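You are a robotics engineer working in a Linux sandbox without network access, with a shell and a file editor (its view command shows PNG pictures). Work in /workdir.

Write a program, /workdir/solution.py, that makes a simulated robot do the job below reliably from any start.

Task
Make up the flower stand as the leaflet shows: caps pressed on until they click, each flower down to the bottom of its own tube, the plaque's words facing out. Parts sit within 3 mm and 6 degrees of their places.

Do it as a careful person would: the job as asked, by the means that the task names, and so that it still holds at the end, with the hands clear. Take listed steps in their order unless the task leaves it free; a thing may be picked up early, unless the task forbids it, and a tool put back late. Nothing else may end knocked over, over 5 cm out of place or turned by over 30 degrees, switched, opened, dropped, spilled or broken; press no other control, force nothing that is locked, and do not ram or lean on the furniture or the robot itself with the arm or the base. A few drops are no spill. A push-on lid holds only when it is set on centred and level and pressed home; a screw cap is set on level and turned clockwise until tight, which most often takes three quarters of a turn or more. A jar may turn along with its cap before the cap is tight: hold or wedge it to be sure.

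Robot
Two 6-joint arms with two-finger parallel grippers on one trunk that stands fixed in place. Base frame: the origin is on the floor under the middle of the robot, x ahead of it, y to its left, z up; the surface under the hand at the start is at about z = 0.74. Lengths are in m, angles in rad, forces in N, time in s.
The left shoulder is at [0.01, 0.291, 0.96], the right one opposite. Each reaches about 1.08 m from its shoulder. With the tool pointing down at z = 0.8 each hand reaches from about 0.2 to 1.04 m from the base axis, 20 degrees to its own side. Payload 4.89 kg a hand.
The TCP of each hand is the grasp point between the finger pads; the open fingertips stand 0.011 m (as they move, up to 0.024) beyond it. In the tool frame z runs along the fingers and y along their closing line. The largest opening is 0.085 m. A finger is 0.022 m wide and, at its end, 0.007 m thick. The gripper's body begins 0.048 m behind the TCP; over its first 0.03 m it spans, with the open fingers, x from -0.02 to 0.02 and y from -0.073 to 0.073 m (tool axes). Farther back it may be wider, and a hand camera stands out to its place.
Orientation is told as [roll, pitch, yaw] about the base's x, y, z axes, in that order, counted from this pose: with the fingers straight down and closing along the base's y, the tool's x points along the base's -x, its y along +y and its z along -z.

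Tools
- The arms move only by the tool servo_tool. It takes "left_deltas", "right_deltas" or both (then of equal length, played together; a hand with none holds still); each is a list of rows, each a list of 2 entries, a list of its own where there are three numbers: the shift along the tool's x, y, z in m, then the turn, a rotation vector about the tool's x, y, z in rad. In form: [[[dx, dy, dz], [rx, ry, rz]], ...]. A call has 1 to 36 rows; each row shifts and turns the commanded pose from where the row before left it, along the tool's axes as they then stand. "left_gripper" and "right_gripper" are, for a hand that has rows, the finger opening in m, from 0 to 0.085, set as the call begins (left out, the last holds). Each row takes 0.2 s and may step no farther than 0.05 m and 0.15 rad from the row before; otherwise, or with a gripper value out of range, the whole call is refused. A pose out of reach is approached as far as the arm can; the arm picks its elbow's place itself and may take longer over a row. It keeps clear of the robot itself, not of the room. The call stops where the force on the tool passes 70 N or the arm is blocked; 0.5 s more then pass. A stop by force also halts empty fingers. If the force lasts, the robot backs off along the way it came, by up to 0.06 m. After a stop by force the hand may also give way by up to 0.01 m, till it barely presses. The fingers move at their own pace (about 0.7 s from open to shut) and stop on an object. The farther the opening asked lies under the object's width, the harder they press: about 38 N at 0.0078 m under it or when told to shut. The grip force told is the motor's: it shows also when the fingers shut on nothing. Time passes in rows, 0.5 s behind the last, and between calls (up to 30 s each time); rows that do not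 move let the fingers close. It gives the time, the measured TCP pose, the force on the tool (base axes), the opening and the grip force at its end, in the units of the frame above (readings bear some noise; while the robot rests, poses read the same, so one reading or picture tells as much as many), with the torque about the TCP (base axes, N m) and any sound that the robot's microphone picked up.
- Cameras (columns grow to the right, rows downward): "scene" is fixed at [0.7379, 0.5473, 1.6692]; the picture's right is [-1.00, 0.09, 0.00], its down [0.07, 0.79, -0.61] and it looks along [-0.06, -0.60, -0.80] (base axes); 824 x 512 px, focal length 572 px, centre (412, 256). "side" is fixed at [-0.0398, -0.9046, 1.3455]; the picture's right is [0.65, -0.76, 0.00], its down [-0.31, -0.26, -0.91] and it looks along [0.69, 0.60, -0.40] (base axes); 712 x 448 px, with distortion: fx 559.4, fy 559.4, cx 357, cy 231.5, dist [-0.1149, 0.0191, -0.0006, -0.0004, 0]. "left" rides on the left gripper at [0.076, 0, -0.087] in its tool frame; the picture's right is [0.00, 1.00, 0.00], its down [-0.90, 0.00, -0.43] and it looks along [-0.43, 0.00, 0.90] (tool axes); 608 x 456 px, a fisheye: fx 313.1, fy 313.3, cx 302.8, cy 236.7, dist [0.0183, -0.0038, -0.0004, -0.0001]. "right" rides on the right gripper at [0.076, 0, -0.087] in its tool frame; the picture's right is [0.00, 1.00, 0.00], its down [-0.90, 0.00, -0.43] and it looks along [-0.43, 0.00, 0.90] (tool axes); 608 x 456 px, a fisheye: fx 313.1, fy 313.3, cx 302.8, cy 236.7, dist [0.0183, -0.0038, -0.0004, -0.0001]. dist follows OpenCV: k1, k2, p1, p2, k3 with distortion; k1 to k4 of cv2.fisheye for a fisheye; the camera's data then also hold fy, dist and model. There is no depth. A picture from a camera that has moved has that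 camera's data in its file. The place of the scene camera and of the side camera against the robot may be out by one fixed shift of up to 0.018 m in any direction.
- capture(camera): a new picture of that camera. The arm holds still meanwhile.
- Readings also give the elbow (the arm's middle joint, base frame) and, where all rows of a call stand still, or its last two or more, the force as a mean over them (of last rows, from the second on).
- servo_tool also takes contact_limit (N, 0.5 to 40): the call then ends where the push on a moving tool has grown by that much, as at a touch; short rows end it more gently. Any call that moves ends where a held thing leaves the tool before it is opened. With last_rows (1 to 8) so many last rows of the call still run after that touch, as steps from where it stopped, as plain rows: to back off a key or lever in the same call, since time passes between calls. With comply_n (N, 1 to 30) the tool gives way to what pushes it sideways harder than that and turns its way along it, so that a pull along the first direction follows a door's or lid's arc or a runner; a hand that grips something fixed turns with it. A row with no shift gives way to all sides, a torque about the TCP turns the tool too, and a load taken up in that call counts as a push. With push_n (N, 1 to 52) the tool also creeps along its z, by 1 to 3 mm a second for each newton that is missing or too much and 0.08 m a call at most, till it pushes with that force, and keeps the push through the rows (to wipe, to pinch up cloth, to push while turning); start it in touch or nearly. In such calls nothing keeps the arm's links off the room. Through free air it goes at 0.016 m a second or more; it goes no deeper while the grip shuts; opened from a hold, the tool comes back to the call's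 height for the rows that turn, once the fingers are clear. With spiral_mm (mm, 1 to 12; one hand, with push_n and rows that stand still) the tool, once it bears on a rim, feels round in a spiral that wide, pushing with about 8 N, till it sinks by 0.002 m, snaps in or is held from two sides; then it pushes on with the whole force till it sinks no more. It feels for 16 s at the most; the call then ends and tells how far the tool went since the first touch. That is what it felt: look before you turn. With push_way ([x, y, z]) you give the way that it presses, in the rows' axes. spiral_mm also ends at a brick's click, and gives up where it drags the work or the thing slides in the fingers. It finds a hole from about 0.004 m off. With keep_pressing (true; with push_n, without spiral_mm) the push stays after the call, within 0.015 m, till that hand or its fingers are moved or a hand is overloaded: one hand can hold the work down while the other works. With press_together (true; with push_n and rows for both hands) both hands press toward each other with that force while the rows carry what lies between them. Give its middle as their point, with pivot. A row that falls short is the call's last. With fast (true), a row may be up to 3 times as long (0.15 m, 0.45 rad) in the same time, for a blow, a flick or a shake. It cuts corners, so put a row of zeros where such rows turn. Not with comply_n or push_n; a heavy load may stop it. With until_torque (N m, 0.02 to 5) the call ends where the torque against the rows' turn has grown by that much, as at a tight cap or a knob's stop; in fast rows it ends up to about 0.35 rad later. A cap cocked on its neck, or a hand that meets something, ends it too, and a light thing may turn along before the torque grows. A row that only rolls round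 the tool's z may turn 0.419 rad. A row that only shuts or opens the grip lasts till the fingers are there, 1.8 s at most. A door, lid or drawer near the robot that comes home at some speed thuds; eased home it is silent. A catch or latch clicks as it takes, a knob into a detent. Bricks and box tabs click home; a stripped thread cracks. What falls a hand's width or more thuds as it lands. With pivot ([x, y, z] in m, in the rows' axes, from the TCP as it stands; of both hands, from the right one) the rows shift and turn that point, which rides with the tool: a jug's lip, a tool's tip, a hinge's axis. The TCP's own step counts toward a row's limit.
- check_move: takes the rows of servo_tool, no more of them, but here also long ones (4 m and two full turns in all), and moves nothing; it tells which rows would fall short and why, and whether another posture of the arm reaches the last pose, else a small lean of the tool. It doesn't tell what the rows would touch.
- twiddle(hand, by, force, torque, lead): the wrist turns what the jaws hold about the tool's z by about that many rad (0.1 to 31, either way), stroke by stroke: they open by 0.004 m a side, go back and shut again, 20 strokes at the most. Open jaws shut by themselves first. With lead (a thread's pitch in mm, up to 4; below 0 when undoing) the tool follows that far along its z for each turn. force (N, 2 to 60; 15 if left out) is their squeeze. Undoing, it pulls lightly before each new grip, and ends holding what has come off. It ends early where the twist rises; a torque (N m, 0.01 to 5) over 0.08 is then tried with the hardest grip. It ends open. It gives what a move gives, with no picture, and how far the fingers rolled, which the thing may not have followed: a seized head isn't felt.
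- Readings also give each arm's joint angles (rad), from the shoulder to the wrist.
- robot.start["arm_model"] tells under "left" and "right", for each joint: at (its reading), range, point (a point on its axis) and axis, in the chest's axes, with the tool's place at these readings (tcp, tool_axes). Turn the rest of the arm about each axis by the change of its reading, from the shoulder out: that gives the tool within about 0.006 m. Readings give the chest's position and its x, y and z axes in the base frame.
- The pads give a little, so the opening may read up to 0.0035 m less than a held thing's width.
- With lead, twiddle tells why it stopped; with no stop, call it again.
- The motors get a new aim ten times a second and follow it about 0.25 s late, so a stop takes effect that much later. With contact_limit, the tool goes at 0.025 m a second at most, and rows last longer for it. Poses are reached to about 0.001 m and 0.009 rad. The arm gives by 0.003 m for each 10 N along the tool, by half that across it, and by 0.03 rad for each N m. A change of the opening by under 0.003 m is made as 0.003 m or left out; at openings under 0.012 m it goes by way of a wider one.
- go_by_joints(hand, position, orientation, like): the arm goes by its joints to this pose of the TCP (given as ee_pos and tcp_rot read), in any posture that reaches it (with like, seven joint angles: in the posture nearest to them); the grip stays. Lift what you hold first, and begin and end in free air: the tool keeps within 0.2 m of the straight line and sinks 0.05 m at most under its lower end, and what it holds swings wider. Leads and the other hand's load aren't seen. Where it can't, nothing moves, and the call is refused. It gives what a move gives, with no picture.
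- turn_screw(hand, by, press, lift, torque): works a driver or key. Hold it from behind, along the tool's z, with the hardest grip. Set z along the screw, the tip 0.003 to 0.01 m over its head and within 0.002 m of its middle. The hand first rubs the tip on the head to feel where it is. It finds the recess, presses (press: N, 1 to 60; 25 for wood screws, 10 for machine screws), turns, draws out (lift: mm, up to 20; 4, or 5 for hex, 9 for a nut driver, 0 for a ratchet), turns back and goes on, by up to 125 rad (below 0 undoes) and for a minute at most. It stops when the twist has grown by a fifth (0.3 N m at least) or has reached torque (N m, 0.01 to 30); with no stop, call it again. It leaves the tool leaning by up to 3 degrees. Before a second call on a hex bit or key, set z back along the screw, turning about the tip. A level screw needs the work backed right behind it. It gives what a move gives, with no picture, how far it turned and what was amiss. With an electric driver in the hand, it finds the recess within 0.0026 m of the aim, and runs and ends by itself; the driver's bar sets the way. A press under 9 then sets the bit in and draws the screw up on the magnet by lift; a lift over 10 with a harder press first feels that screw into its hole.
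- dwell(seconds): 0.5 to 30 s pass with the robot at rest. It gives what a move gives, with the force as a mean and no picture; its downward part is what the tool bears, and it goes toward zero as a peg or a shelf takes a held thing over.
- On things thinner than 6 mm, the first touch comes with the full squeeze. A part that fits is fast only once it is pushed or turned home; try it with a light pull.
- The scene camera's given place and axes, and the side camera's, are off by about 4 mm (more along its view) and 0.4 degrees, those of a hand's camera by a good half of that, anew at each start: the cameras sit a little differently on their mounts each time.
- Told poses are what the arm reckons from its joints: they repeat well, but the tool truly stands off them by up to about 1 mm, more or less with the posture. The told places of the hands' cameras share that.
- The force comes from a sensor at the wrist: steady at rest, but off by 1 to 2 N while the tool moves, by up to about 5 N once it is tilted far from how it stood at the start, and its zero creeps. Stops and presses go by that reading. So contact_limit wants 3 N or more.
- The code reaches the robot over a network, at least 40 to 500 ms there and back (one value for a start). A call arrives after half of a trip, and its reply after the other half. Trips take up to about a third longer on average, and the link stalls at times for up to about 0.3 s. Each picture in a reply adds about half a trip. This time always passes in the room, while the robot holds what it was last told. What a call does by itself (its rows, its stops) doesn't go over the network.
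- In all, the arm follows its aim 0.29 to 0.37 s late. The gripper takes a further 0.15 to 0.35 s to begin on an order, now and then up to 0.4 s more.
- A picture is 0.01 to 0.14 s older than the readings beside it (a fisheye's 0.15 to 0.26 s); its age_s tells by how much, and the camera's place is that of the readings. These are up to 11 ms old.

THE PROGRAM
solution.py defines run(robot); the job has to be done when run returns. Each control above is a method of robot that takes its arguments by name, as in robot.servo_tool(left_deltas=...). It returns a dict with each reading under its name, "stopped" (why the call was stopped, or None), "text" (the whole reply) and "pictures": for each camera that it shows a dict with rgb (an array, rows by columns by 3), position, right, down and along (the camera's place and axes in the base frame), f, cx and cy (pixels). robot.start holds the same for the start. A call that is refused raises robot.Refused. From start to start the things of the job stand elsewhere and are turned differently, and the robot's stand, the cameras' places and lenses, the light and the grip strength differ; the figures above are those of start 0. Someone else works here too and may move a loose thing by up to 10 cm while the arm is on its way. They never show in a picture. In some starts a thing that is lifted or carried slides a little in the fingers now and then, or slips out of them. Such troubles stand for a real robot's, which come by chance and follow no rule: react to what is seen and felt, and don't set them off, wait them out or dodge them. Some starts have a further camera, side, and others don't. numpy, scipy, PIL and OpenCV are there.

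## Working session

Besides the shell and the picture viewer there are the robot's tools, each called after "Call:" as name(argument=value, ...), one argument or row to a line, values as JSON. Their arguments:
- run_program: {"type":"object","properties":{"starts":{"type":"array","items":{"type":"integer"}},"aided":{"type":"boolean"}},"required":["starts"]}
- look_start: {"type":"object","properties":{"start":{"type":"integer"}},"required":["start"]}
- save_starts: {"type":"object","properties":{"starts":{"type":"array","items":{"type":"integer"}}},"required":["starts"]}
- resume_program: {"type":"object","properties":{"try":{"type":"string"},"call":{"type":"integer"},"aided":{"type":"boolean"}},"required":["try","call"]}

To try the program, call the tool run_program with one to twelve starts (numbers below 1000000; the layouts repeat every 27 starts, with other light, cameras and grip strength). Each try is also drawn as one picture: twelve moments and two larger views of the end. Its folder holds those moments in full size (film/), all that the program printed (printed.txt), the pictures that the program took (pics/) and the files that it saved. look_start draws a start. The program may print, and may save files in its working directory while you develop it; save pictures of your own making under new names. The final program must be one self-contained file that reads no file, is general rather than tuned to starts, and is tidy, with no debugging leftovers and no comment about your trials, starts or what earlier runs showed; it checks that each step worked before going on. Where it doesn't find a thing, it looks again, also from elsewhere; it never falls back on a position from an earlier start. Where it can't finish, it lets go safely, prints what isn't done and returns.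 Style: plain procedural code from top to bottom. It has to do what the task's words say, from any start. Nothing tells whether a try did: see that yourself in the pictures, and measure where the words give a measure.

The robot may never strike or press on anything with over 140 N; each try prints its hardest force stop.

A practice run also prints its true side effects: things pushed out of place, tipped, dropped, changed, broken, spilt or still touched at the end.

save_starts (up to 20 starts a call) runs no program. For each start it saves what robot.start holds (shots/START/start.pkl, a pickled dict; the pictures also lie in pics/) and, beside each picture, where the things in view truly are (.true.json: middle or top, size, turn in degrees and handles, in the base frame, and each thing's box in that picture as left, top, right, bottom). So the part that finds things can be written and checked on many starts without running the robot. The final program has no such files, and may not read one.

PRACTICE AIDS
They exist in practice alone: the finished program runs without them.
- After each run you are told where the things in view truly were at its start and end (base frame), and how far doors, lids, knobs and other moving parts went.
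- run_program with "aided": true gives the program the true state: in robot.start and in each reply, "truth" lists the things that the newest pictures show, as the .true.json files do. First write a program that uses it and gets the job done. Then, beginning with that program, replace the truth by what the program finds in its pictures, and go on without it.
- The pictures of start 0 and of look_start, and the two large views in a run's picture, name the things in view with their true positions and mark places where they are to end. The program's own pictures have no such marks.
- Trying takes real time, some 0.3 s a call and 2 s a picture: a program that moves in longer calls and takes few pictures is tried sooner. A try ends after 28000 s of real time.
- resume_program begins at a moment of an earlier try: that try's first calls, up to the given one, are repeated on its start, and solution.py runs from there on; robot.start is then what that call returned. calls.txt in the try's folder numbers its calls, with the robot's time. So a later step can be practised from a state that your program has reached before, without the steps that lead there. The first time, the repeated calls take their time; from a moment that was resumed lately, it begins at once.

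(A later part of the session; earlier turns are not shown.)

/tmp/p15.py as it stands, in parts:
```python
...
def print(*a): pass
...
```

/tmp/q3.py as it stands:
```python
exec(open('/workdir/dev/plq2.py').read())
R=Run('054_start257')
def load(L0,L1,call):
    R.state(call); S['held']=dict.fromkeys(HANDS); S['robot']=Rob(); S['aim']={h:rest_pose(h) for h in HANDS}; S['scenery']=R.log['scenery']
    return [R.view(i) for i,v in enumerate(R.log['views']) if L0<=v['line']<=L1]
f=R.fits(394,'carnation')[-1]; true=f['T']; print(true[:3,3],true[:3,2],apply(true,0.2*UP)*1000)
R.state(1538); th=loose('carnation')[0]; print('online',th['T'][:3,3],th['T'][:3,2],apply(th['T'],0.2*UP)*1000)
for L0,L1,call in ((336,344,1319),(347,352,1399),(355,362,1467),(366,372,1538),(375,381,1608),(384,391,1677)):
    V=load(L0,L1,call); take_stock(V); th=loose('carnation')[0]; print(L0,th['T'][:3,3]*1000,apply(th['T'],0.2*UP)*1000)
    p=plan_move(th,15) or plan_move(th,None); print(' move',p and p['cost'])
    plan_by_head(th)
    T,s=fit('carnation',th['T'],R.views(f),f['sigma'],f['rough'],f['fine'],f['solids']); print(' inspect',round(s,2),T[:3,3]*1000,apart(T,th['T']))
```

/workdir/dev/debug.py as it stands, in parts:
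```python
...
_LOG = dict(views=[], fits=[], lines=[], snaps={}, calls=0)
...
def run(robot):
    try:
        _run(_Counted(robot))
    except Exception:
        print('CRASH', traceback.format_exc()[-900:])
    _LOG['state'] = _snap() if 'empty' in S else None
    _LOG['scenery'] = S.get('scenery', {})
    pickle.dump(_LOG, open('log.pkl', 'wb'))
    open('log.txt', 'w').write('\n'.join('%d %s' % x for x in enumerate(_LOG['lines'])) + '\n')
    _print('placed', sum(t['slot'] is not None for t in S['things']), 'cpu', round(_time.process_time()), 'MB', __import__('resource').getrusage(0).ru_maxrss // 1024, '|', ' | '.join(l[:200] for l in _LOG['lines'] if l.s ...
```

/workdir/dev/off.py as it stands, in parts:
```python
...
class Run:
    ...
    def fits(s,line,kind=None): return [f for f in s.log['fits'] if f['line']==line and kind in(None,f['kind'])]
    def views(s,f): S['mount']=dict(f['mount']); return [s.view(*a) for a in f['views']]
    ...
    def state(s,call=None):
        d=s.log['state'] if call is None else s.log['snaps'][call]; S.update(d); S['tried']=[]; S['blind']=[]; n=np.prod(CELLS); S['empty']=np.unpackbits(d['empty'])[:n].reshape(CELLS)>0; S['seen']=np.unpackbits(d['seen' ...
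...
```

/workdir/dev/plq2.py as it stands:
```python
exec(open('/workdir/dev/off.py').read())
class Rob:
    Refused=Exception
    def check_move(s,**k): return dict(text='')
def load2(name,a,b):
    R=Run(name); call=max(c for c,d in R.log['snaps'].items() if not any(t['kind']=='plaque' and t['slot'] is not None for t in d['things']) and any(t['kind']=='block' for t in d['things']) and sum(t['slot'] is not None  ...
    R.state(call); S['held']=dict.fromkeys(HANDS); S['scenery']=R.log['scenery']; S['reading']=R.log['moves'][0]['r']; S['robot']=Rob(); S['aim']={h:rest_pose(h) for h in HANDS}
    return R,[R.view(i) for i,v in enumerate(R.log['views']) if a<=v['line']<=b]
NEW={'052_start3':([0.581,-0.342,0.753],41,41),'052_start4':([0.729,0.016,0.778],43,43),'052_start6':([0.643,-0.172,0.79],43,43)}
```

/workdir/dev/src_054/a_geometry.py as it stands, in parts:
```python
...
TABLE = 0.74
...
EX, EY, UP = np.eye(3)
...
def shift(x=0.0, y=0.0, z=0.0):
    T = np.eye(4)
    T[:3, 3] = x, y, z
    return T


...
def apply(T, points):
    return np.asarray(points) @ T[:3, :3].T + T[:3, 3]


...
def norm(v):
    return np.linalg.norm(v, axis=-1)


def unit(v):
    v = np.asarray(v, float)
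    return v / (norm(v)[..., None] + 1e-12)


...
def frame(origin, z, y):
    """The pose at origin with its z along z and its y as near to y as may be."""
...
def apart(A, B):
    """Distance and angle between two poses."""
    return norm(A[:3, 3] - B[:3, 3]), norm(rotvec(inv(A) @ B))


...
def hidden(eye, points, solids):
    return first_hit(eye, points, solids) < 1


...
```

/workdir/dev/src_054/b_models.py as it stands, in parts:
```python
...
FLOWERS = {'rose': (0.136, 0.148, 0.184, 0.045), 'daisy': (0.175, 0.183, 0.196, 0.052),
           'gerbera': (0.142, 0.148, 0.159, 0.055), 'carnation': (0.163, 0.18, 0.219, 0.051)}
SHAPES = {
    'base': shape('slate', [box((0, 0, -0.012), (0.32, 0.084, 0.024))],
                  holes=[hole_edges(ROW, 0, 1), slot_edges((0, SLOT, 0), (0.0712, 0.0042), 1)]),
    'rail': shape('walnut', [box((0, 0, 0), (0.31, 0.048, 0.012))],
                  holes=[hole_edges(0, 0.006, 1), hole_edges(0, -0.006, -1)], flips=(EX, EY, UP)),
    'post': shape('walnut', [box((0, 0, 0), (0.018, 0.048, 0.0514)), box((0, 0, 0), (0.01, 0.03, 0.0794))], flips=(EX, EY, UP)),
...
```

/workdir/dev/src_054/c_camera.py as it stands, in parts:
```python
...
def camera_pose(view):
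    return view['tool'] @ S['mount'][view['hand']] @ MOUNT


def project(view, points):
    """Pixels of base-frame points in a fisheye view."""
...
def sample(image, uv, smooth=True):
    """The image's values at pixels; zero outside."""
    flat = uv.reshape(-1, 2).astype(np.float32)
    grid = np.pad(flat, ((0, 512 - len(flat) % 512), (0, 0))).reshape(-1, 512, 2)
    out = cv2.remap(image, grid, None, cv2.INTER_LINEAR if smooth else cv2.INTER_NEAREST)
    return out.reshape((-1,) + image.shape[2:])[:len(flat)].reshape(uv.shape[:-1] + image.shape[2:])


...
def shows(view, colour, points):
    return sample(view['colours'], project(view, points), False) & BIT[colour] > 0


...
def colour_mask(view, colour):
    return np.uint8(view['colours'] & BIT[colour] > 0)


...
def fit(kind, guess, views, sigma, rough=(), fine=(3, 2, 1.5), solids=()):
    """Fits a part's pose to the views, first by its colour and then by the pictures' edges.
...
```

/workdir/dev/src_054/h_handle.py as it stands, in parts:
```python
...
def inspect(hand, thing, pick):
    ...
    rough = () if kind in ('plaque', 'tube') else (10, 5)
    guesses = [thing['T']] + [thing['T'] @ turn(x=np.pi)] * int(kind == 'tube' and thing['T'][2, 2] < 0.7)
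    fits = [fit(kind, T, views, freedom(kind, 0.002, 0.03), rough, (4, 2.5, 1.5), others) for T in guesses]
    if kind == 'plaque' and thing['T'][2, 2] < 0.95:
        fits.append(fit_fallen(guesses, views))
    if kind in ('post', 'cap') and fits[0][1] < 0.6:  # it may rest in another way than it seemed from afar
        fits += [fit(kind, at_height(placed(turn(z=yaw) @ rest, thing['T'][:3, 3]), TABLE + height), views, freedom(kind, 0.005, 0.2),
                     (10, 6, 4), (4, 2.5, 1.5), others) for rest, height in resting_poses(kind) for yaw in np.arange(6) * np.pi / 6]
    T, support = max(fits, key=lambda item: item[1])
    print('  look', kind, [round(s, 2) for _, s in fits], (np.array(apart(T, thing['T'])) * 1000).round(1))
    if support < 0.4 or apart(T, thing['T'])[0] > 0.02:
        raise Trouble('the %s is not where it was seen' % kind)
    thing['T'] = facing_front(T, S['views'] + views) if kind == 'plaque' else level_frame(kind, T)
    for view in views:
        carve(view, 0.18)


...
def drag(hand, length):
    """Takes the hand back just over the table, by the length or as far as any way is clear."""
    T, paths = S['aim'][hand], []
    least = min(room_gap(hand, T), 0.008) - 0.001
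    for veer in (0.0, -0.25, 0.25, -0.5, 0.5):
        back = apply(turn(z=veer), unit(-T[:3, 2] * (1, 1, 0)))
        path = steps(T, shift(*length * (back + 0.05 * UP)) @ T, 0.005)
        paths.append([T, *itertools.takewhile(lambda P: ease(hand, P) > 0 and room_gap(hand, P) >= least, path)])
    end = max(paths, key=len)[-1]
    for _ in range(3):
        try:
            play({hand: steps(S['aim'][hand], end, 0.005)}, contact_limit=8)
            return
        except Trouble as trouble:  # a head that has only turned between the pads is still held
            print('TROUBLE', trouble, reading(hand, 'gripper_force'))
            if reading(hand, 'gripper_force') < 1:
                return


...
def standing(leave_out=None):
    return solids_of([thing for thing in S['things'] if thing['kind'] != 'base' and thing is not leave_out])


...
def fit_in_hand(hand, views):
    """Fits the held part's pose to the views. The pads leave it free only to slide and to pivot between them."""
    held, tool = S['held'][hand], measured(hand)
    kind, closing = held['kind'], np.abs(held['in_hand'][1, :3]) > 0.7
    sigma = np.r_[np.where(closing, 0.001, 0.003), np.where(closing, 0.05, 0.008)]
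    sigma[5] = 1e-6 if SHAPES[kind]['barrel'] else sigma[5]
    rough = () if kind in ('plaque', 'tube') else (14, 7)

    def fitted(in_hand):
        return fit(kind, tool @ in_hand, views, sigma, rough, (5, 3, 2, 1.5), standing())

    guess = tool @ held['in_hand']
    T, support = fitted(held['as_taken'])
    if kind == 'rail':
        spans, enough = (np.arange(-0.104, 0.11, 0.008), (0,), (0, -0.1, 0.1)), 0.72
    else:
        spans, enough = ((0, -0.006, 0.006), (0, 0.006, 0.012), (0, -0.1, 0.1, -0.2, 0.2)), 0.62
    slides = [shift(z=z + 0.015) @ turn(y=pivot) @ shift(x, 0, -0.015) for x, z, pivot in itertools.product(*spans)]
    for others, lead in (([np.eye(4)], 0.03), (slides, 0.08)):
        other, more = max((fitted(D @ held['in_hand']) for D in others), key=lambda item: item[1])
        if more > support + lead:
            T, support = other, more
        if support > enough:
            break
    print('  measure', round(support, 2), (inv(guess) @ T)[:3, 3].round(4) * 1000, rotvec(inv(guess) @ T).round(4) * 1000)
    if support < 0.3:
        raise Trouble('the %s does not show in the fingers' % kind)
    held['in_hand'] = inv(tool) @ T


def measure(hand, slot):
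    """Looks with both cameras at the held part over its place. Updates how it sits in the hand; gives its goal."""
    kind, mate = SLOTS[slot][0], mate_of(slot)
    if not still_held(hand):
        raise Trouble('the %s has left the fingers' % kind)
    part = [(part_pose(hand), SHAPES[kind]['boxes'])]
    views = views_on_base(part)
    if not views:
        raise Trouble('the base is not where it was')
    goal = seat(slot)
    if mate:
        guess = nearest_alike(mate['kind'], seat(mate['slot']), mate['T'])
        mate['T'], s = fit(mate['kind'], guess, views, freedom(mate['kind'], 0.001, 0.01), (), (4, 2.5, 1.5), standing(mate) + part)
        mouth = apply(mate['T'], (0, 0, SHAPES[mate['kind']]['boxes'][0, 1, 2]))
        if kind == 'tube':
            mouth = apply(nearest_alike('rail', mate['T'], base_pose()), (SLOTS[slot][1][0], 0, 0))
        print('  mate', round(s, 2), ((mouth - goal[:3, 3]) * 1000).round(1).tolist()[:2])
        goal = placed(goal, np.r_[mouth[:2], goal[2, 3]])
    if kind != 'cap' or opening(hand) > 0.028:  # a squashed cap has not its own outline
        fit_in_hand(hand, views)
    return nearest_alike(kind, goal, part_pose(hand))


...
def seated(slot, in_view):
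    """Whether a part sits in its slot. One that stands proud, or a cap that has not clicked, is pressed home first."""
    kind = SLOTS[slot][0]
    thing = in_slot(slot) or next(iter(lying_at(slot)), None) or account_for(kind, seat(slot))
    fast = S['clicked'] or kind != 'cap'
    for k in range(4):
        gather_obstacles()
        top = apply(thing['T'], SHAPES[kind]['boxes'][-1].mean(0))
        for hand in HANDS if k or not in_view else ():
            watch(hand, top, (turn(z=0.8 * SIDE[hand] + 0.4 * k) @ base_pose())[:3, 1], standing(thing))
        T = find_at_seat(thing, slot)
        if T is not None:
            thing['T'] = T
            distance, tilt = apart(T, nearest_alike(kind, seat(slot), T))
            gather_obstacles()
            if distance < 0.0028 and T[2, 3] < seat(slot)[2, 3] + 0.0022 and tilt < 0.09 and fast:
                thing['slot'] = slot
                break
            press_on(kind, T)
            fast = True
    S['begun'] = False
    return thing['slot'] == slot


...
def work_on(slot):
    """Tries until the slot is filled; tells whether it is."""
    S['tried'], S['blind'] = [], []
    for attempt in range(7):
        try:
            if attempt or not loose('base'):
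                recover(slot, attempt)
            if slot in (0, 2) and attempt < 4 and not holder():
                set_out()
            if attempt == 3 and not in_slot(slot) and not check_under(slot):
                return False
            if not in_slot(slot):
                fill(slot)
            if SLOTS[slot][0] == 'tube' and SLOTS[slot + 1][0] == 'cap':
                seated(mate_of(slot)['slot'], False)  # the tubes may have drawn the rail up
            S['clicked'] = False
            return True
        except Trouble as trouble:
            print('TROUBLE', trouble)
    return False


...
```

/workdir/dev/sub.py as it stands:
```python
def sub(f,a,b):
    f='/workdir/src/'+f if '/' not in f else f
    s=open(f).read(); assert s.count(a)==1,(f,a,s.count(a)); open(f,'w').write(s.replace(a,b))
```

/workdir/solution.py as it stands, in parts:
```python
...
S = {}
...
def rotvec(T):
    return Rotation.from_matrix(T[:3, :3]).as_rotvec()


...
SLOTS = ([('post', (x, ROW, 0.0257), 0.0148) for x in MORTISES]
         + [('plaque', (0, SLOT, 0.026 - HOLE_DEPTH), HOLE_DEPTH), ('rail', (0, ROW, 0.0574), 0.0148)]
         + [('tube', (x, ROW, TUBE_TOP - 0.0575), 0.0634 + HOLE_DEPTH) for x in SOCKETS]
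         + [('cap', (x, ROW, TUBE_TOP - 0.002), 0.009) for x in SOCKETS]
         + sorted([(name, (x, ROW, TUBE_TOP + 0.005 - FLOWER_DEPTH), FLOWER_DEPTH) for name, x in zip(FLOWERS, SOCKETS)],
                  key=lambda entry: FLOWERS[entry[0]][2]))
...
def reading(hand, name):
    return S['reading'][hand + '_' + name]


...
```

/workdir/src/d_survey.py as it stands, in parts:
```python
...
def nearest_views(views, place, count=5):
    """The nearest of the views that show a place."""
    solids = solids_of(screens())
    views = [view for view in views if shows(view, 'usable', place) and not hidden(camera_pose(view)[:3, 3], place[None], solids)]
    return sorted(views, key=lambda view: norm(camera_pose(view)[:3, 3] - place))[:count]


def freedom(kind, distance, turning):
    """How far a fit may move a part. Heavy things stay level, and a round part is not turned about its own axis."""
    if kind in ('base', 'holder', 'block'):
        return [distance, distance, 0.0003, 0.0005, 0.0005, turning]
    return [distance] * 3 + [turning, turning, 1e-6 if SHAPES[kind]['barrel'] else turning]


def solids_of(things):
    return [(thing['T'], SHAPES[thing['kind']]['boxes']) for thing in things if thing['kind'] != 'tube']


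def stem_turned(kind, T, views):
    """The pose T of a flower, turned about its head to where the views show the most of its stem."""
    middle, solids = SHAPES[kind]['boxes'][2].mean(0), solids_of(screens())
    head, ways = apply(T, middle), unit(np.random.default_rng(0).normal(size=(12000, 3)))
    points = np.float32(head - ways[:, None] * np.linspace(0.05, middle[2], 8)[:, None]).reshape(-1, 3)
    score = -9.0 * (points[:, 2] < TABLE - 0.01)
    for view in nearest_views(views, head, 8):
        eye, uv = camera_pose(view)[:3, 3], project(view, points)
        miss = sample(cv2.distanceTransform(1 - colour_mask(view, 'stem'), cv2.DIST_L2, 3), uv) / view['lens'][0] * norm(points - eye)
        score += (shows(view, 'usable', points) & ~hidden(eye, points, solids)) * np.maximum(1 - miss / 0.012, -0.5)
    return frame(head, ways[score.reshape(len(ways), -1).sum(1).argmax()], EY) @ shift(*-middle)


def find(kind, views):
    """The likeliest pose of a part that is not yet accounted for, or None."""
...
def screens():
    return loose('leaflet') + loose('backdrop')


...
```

```bash
cd /workdir; cat > /tmp/e2.py <<'E'
exec(open('/workdir/dev/sub.py').read())
sub('h_handle.py','''    T, support = max(fits, key=lambda item: item[1])
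    print('  look', kind, [round(s, 2) for _, s in fits], (np.array(apart(T, thing['T'])) * 1000).round(1))
    if support < 0.4 or apart(T, thing['T'])[0] > 0.02:
''','''    if kind in FLOWERS and fits[0][1] < 0.6 and any(shows(view, kind, bulk(kind, thing['T'])) for view in views):
        fits.append(fit(kind, stem_turned(kind, thing['T'], views), views, freedom(kind, 0.005, 0.1), (10, 6, 4), (4, 2.5, 1.5), others))
    T, support = max(fits, key=lambda item: item[1])
    print('  look', kind, [round(s, 2) for _, s in fits], (np.array(apart(T, thing['T'])) * 1000).round(1))
    if support < 0.4 or norm(bulk(kind, T) - bulk(kind, thing['T'])) > 0.025:
''')
sub('d_survey.py','''def stem_turned(kind, T, views):''','''def bulk(kind, T):
    """Where the middle of a part at the pose T is; of a flower, its head."""
    return apply(T, SHAPES[kind]['boxes'][-1].mean(0))


def stem_turned(kind, T, views):''')
sub('d_survey.py','''    middle, solids = SHAPES[kind]['boxes'][2].mean(0), solids_of(screens())
    head, ways = apply(T, middle), unit(np.random.default_rng(0).normal(size=(12000, 3)))
    points = np.float32(head - ways[:, None] * np.linspace(0.05, middle[2], 8)[:, None]).reshape(-1, 3)
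''','''    head, solids = bulk(kind, T), solids_of(screens())
    length, ways = norm(head - T[:3, 3]), unit(np.random.default_rng(0).normal(size=(12000, 3)))
    points = np.float32(head - ways[:, None] * np.linspace(0.05, length, 8)[:, None]).reshape(-1, 3)
''')
sub('d_survey.py','''EY) @ shift(*-middle)


def find(''','''EY) @ shift(z=-length)


def find(''')
sub('h_handle.py','''        top = apply(thing['T'], SHAPES[kind]['boxes'][-1].mean(0))
''','''        top = bulk(kind, thing['T'])
''')
E
python /tmp/e2.py
cat > /tmp/q4.py <<'E'
exec(open('/workdir/dev/plq2.py').read())
R=Run('054_start257'); R.state(1747)
f=R.fits(394,'carnation')[-1]; views=R.views(f); kind='carnation'
for tip,head in (([1160.83,-185.58,905.75],[1026.59,-263.13,779.41]),([1163.13,-172.52,897.47],[1028.25,-259.43,778.09]),([1130,-270,930],[1040,-230,760])):
    T0=frame(np.array(tip)/1000,np.subtract(head,tip),EY); t=time.time()
    print([bool(shows(v,kind,bulk(kind,T0))) for v in views])
    T,s=fit(kind, stem_turned(kind,T0,views), views, freedom(kind, 0.005, 0.1), (10, 6, 4), (4, 2.5, 1.5), f['solids']); print(round(s,2),T[:3,3]*1000,bulk(kind,T)*1000,norm(bulk(kind,T)-bulk(kind,T0))*1000,time.time()-t)
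E
python /tmp/q4.py; grep -v "  base \[" runs/054_start257/log.txt | sed 's/  */ /g' | cut -c1-130 | sed -n 70,175p
```

```text
[False, True, True]
0.33 [1179.58 -142.83  734.35] [1024.06 -258.79  780.91] 5.17899172001849 0.6335666179656982
[False, True, True]
0.26 [1185.85 -144.84  733.47] [1031.09 -261.45  780.9 ] 4.19629559403104 0.6984076499938965
[False, True, True]
0.94 [1163.17 -209.94  916.73] [1023.37 -250.46  780.29] 34.65755369230018 0.4455573558807373
84 there 76 0.9
85 grip 25.6 28.6
86 put 0 0
88 mate 0.88 [0.1, -0.4]
89 measure 0.83 [-0.5 0.9 0.8] [ 5.7 -4.8 -0. ]
91 mate 0.86 [0.1, -0.5]
92 measure 0.89 [ 0.2 0. -0.8] [-0.3 8.2 -0. ]
93 lower True 11.5 [-0.6, 0.3, 1.9] 25.2
94 spiral it sank and bears again, or is held from
95 lower False 0.4 [-1.8, 1.1, 6.7] 25.2
97 seated [(0.72), (0.45), (0.49)] [0.5 0.1 0.4] 0.5
98 FILL 6 tube call 338 t 641
99 look tube [(0.81)] [ 1.3 31.1]
100 plan left 0.02 [0.826 0.325 0.864] 1 0.049 [0. 0. 1.]
101 there 76 0.86
102 grip 25.6 28.6
103 put 0 0
104 TROUBLE stopped in row 13 (left hand): the held thing left the tool
105 base found 0.91
106 block 0.92
107 missing ['carnation']
108 short 3.4 5 [-1.0, 0.1, 1.1]
109 base found 0.94
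110 block 0.8
111 missing []
112 FILL 6 tube call 440 t 819
113 look tube [(0.8)] [ 0.9 30.5]
114 plan left 0.01 [0.832 0.265 0.864] 1 0.049 [0. 0. 1.]
115 there 76 0.88
116 grip 25.2 29.3
117 put 0 0
119 mate 0.8 [0.4, -0.1]
120 measure 0.83 [-0.3 1. 0.2] [5.2 7. 0. ]
122 mate 0.79 [0.4, -0.1]
123 measure 0.87 [-0.4 0.1 -0.2] [ 1.9 0.5 -0. ]
124 lower True 12.1 [-0.6, 0.3, 2.3] 25.2
125 spiral it sank and bears again, or is held from
126 lower True 0.9 [-0.5, -0.9, 1.0] 25.2
128 seated [(0.68), (0.42), (0.48)] [0.9 0.5 0.2] 0.6
129 FILL 7 tube call 481 t 893
130 TROUBLE no way to take hold of the tube
131 base found 0.91
132 block 0.9
133 missing ['carnation']
134 short 4.2 12 [0.6, -1.9, 3.6]
135 base found 0.93
136 block 0.79
137 missing []
138 FILL 7 tube call 562 t 1063
139 TROUBLE no way to take hold of the tube
140 base found 0.91
141 block 0.9
142 missing ['carnation']
143 short 3.6 2 [-0.2, -0.7, 0.5]
144 base found 0.92
145 block 0.79
146 missing []
147 FILL 7 tube call 640 t 1232
148 look tube [(0.64), (0.61)] [ 1.5 26.7]
149 plan left 1.48 [0.909 0.042 0.775] 51 0.049 [0. 0. 1.]
150 look tube [(0.58), (0.51)] [ 4.7 30.9]
151 plan left 1.48 [0.907 0.04 0.775] 52 0.049 [0. 0. 1.]
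152 there 69 0.48
153 grip 0.0 23.2
154 look tube [(0.5), (0.45)] [ 1.9 68.6]
155 plan left 1.87 [0.909 0.017 0.775] 52 0.049 [0. 0. 1.]
156 there 66 0.52
157 grip 21.2 29.3
158 put down [0.498 0.34 0.774] 30
159 look tube [(0.43), (0.36)] [ 8. 16.2]
160 plan left 1.47 [0.524 0.342 0.763] 60 0.049 [0. 0. 1.]
161 there 86 0.52
162 grip 25.2 28.9
163 put 30 0
164 TROUBLE stopped in row 1 (left hand): the held thing left the tool
165 base found 0.93
166 block 0.9
167 missing ['carnation']
168 base found 0.92
169 block 0.81
170 missing []
172 seated [(0.79), (0.27), (0.35)] [-0.1 -0.9 0.7] 0.2
173 FILL 7 tube call 807 t 1545
174 look tube [(0.72), (0.55)] [ 0.5 17.6]
175 plan left 0.25 [0.466 0.342 0.771] 1 0.049 [0. 0. 1.]
176 there 78 0.7
177 grip 25.6 28.7
178 put down [ 0.366 -0.126 0.769] 0
179 short 3.1 2 [-0.3, -0.7, 1.0]
180 short 5.5 9 [3.2, -1.0, 2.0]
181 look tube [(0.8), (0.5)] [ 3.7 22.4]
182 plan right 1.41 [ 0.341 -0.102 0.766] 46 0.049 [0. 0. 1.]
183 there 82 0.7
184 grip 25.2 28.8
185 put 45 0
186 TROUBLE stopped in row 18 (right hand): the held thing left the tool
187 base found 0.92
188 block 0.89
189 missing ['carnation']
190 short 4.2 7 [-2.0, -0.6, 2.9]
191 base found 0.93
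192 block 0.77
193 missing ['carnation']
194 FILL 7 tube call 934 t 1786
195 look tube [(0.61), (0.84)] [2.4000e+00 3.1354e+03]
196 plan right 1.88 [ 0.553 -0.177 0.775] 42 0.049 [0. 0. 1.]
```

```bash
cd /workdir; python - <<'E'
import re
s=open('src/d_survey.py').read()
a=s.index('def stem_turned'); b=s.index('def find(')
s=s[:a]+'''def trace_flower(kind, T, views):
    """A flower's pose from the pictures themselves: its head near where T has it, its stem the way that they show best."""
    dice, head, solids = np.random.default_rng(0), bulk(kind, T), solids_of(screens())
    length, views = norm(head - T[:3, 3]), nearest_views(views, head, 8)
    eyes, spots = [camera_pose(view)[:3, 3] for view in views], head + dice.normal(0, 0.012, (2000, 3))
    score = np.zeros(len(spots))
    for view, eye in zip(views, eyes):
        blur = 0.012 * view['lens'][0] / norm(head - eye)
        score += sample(cv2.GaussianBlur(np.float32(colour_mask(view, kind)), (0, 0), blur), project(view, spots))
    head, ways = spots[score.argmax()], unit(dice.normal(size=(12000, 3)))
    points = np.float32(head - ways[:, None] * np.linspace(0.05, length, 8)[:, None]).reshape(-1, 3)
    score = -9.0 * (points[:, 2] < TABLE - 0.01)
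    for view, eye in zip(views, eyes):
        pixels = sample(cv2.distanceTransform(1 - colour_mask(view, 'stem'), cv2.DIST_L2, 3), project(view, points))
        miss = pixels / view['lens'][0] * norm(points - eye)
        score += (shows(view, 'usable', points) & ~hidden(eye, points, solids)) * np.maximum(1 - miss / 0.012, -0.5)
    return frame(head, ways[score.reshape(len(ways), -1).sum(1).argmax()], EY) @ shift(z=-length)


'''+s[b:]
s=s.replace('stem_turned','trace_flower'); open('src/d_survey.py','w').write(s)
s=open('src/h_handle.py').read().replace('stem_turned','trace_flower'); open('src/h_handle.py','w').write(s)
E
sed -i 's/stem_turned/trace_flower/' /tmp/q4.py; python /tmp/q4.py; sed -i '/plan_by_head\|plan_move/d' /tmp/q3.py;  time python /tmp/q3.py | grep -v "base found\|block\|missing"
```

```text
[False, True, True]
0.94 [1164.17 -206.94  908.4 ] [1016.51 -255.26  783.25] 13.404136875076132 0.784935712814331
[False, True, True]
0.93 [1155.7  -214.95  919.11] [1020.08 -251.47  777.42] 11.540722878742988 0.37004780769348145
[False, True, True]
0.94 [1156.62 -213.93  917.47] [1019.67 -251.7   777.4 ] 35.46773643025205 0.3766014575958252
[ 1.15 -0.22  0.92] [-0.64 -0.15 -0.75] [1024.07 -247.    769.3 ]
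online [ 1.13 -0.27  0.93] [-0.39  0.29 -0.87] [1047.24 -210.55  759.67]
336 [1149.21 -218.61  919.95] [1028.17 -242.43  762.52]
 inspect 0.97 [1148.85 -219.19  920.39] (np.float64(0.0008123121203507728), np.float64(0.014478331816653176))
347 [1163.21 -181.56  905.6 ] [1028.51 -263.57  782.59]
 inspect 0.11 [1163.26 -181.63  905.62] (np.float64(8.350748475889268e-05), np.float64(0.005487680028277016))
355 [1163.6  -171.8   897.08] [1028.15 -262.43  781.17]
 inspect 0.1 [1163.39 -171.51  897.11] (np.float64(0.00035602907252647577), np.float64(0.009349521442494473))
366 [1153.57 -206.99  916.93] [1027.94 -248.86  767.05]
 inspect 0.94 [1156.86 -213.58  917.82] (np.float64(0.007427708255811143), np.float64(0.055873116255514776))
375 [1160.18 -190.23  909.8 ] [1028.06 -257.67  775.64]
 inspect 0.87 [1169.11 -203.78  909.01] (np.float64(0.016244502612579044), np.float64(0.125882601647177))
384 [1149.23 -212.2   915.3 ] [1025.85 -246.66  761.71]
 inspect 0.94 [1150.96 -216.18  914.73] (np.float64(0.0043681445659052), np.float64(0.035775693454888895))
real	1m31.377s
user	1m27.123s
sys	0m1.497s
```

```bash
cd /workdir; cat /tmp/p14.py; ls runs | tr '\n' ' '; df -h . | tail -1
```

```text
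exec(open('/workdir/dev/plq2.py').read())
import builtins
pr=builtins.print
def print(*a): pass
for run in sorted(glob.glob('/workdir/runs/'+sys.argv[1]+'_*')):
    name=run.split('/')[-1]; R=Run(name); call=min(R.log['snaps']); R.state(call); old=S['things']; S['things']=[]; S['scenery']={}
    first=next(i for i,l in enumerate(R.log['lines']) if 'missing' in l); second=[i for i,l in enumerate(R.log['lines']) if 'missing' in l][1]
    V=[R.view(i) for i,v in enumerate(R.log['views']) if v['line']<=second]
    S['dbg']=[]; take_stock(V); out=[]
    for th in S['things']:
        d=min([norm((th['T']-o['T'])[:3,3]) for o in old if o['kind']==th['kind']]+[9])
        if d>0.004: out.append((th['kind'],(th['T'][:3,3]*1000).round().tolist(),round(d*1000)))
    m=sorted([round(a*b,2) for k,_,a,b,T in S['dbg'] if k=='tube'])
    pr(name,len(V),len(old),len(S['things']),out,[float(x) for x in m[-8:]])
003_start1 004_start0 005_start0 006_start0 007_start0 007_start11 008_start1 009_start3 010_start14 010_start16 010_start17 010_start20 010_start24 010_start25 010_start26 010_start27 010_start5 010_start9 011_start0 012_start0 013_start2 014_start1 014_start2 014_start3 014_start4 015_start4 016_start4 017_start4 018_start1 018_start2 018_start3 018_start4 019_start2 020_start2 021_start2 022_start2 023_start2 024_start2 025_start2 026_start1 026_start2 026_start3 026_start4 027_start1 027_start2 027_start3 027_start4 028_start1 028_start10 028_start12 028_start3 028_start4 028_start6 028_start7 028_start8 029_start6 029_start7 030_start6 031_start1 031_start3 031_start4 031_start6 032_start1 033_start4 034_start4 035_start3 035_start4 035_start6 035_start7 036_start0 036_start13 036_start16 036_start17 036_start25 036_start26 036_start5 036_start9 037_start0 037_start13 037_start16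 037_start26 038_start16 038_start26 039_start1 039_start16 039_start26 039_start3 040_start16 041_start28 041_start29 041_start35 041_start37 041_start39 041_start41 041_start42 041_start45 042_start43 042_start46 042_start47 042_start48 042_start49 042_start50 042_start62 042_start66 043_start30 043_start31 043_start32 043_start33 043_start34 043_start36 043_start38 043_start40 043_start51 043_start53 043_start75 043_start93 044_start1 044_start2 044_start3 044_start4 045_start2 045_start3 045_start38 045_start41 046_start32 046_start33 046_start44 046_start52 046_start65 046_start68 046_start92 046_start95 047_start11 047_start14 047_start38 047_start41 047_start68 047_start95 048_start1 048_start122 048_start2 048_start3 048_start4 048_start6 048_start65 048_start68 048_start7 048_start8 048_start9 048_start92 049_start119 049_start146 049_start149 049_start176 049_start54 049_start59 049_start70 049_start71 049_start74 049_start78 049_start79 049_start80 050_start70 051_start7 052_start1 052_start10 052_start12 052_start13 052_start16 052_start2 052_start3 052_start4 052_start6 052_start7 052_start8 052_start9 053_start217 053_start218 053_start219 053_start221 053_start223 053_start225 053_start226 053_start227 053_start229 053_start231 053_start232 053_start234 054_start243 054_start247 054_start249 054_start251 054_start255 054_start257 054_start260 054_start263 054_start265 054_start267 054_start268 054_start269 /dev/vda        252G   15G   67G  18% /
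```

```bash
cd /workdir; cat > /tmp/e3.py <<'E'
exec(open('/workdir/dev/sub.py').read())
sub('h_handle.py','''        except Trouble as trouble:  # a head that has only turned between the pads is still held
            print('TROUBLE', trouble, reading(hand, 'gripper_force'))
''','''        except Trouble:  # a head that has only turned between the pads is still held
            print('  drag', S['reading']['stopped'], reading(hand, 'gripper_force'))
''')
sub('h_handle.py','''    guess = tool @ held['in_hand']
    T, support = fitted(held['as_taken'])
''','''    T, support = fitted(held['as_taken'])
''')
sub('h_handle.py','''(inv(guess) @ T)[:3, 3].round(4) * 1000, rotvec(inv(guess) @ T).round(4) * 1000)''',
 '''(inv(tool @ held['in_hand']) @ T)[:3, 3].round(4) * 1000, rotvec(inv(tool @ held['in_hand']) @ T).round(4) * 1000)''')
sub('h_handle.py','''        mate['T'], s = fit(mate['kind'], guess, views, freedom(mate['kind'], 0.001, 0.01), (), (4, 2.5, 1.5), standing(mate) + part)
''','''        mate['T'] = fit(mate['kind'], guess, views, freedom(mate['kind'], 0.001, 0.01), (), (4, 2.5, 1.5), standing(mate) + part)[0]
''')
sub('h_handle.py',"print('  mate', round(s, 2), ","print('  mate', round(_LOG['fits'][-1]['support'], 2), ")
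sub('h_handle.py',"            print('TROUBLE', trouble)\n","            print('Setback with the %s: %s' % (SLOTS[slot][0], trouble))\n")
E
python /tmp/e3.py
sed -i "s/l.startswith(('TROUBLE', /l.startswith(('Setback', /" dev/debug.py
cat > dev/build.sh <<'E'
# sh dev/build.sh [final | RUN CALL]
cd /workdir
if [ "$1" = final ]; then cat src/*.py | grep -v "^ *print('  \|S.setdefault('dbg'" > solution.py
else cat src/*.py dev/debug.py > solution.py; fi
[ -n "$2" ] && echo "_RESUME = ('$1', $2)" >> solution.py
python dev/names.py solution.py; python -c "import solution" ; rm -rf __pycache__
E
sh dev/build.sh final; grep -n "print(" solution.py; wc solution.py; awk '{ if (length($0)>140) print NR": "length($0) }' solution.py; python -m pyflakes solution.py 2>&1 | head; cat dev/names.py
```

```text
2312:            print('Setback with the %s: %s' % (SLOTS[slot][0], trouble))
2341:            print('Not done: parking, as', trouble)
2351:        print('Not done: letting go, as', trouble)
2370:    print('Not done: ' + ', '.join(left) if left else 'The flower stand is made up.')
  2370  15287 113257 solution.py
1190: 147
1264: 144
1402: 150
1587: 141
1601: 148
1738: 143
2060: 149
2155: 142
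2201: 143
2355: 142
python3.13: No module named pyflakes
import symtable,builtins,sys,ast
src=open(sys.argv[1]).read(); top=symtable.symtable(src,'s','exec')
known={s.get_name() for s in top.get_symbols() if s.is_assigned() or s.is_imported() or s.is_namespace()}|set(dir(builtins))
used=set()
def walk(t):
    for s in t.get_symbols():
        if s.is_global() and s.is_referenced():
            used.add(s.get_name())
            if s.get_name() not in known: print('undefined',s.get_name(),'in',t.get_name())
        if t.get_type()=='function' and s.is_local() and not s.is_referenced() and s.get_name() not in ('_','.0') and not any(s.get_name() in [x.get_name() for x in c.get_symbols() if x.is_free()] for c in t.get_children()) and len(sys.argv)>2: print('unused',s.get_name(),'in',t.get_name())
    for c in t.get_children(): walk(c)
walk(top)
if len(sys.argv)>2: print('unused globals',[s.get_name() for s in top.get_symbols() if (s.is_assigned() or s.is_imported()) and s.get_name() not in used and not s.is_referenced()])
```

```bash
cd /workdir; sed -i 's/    for attempt in range(7):/    for attempt in range(9):/' src/h_handle.py; sh dev/build.sh; grep -n "range(9)" solution.py
```

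```text
2334:    for attempt in range(9):
```

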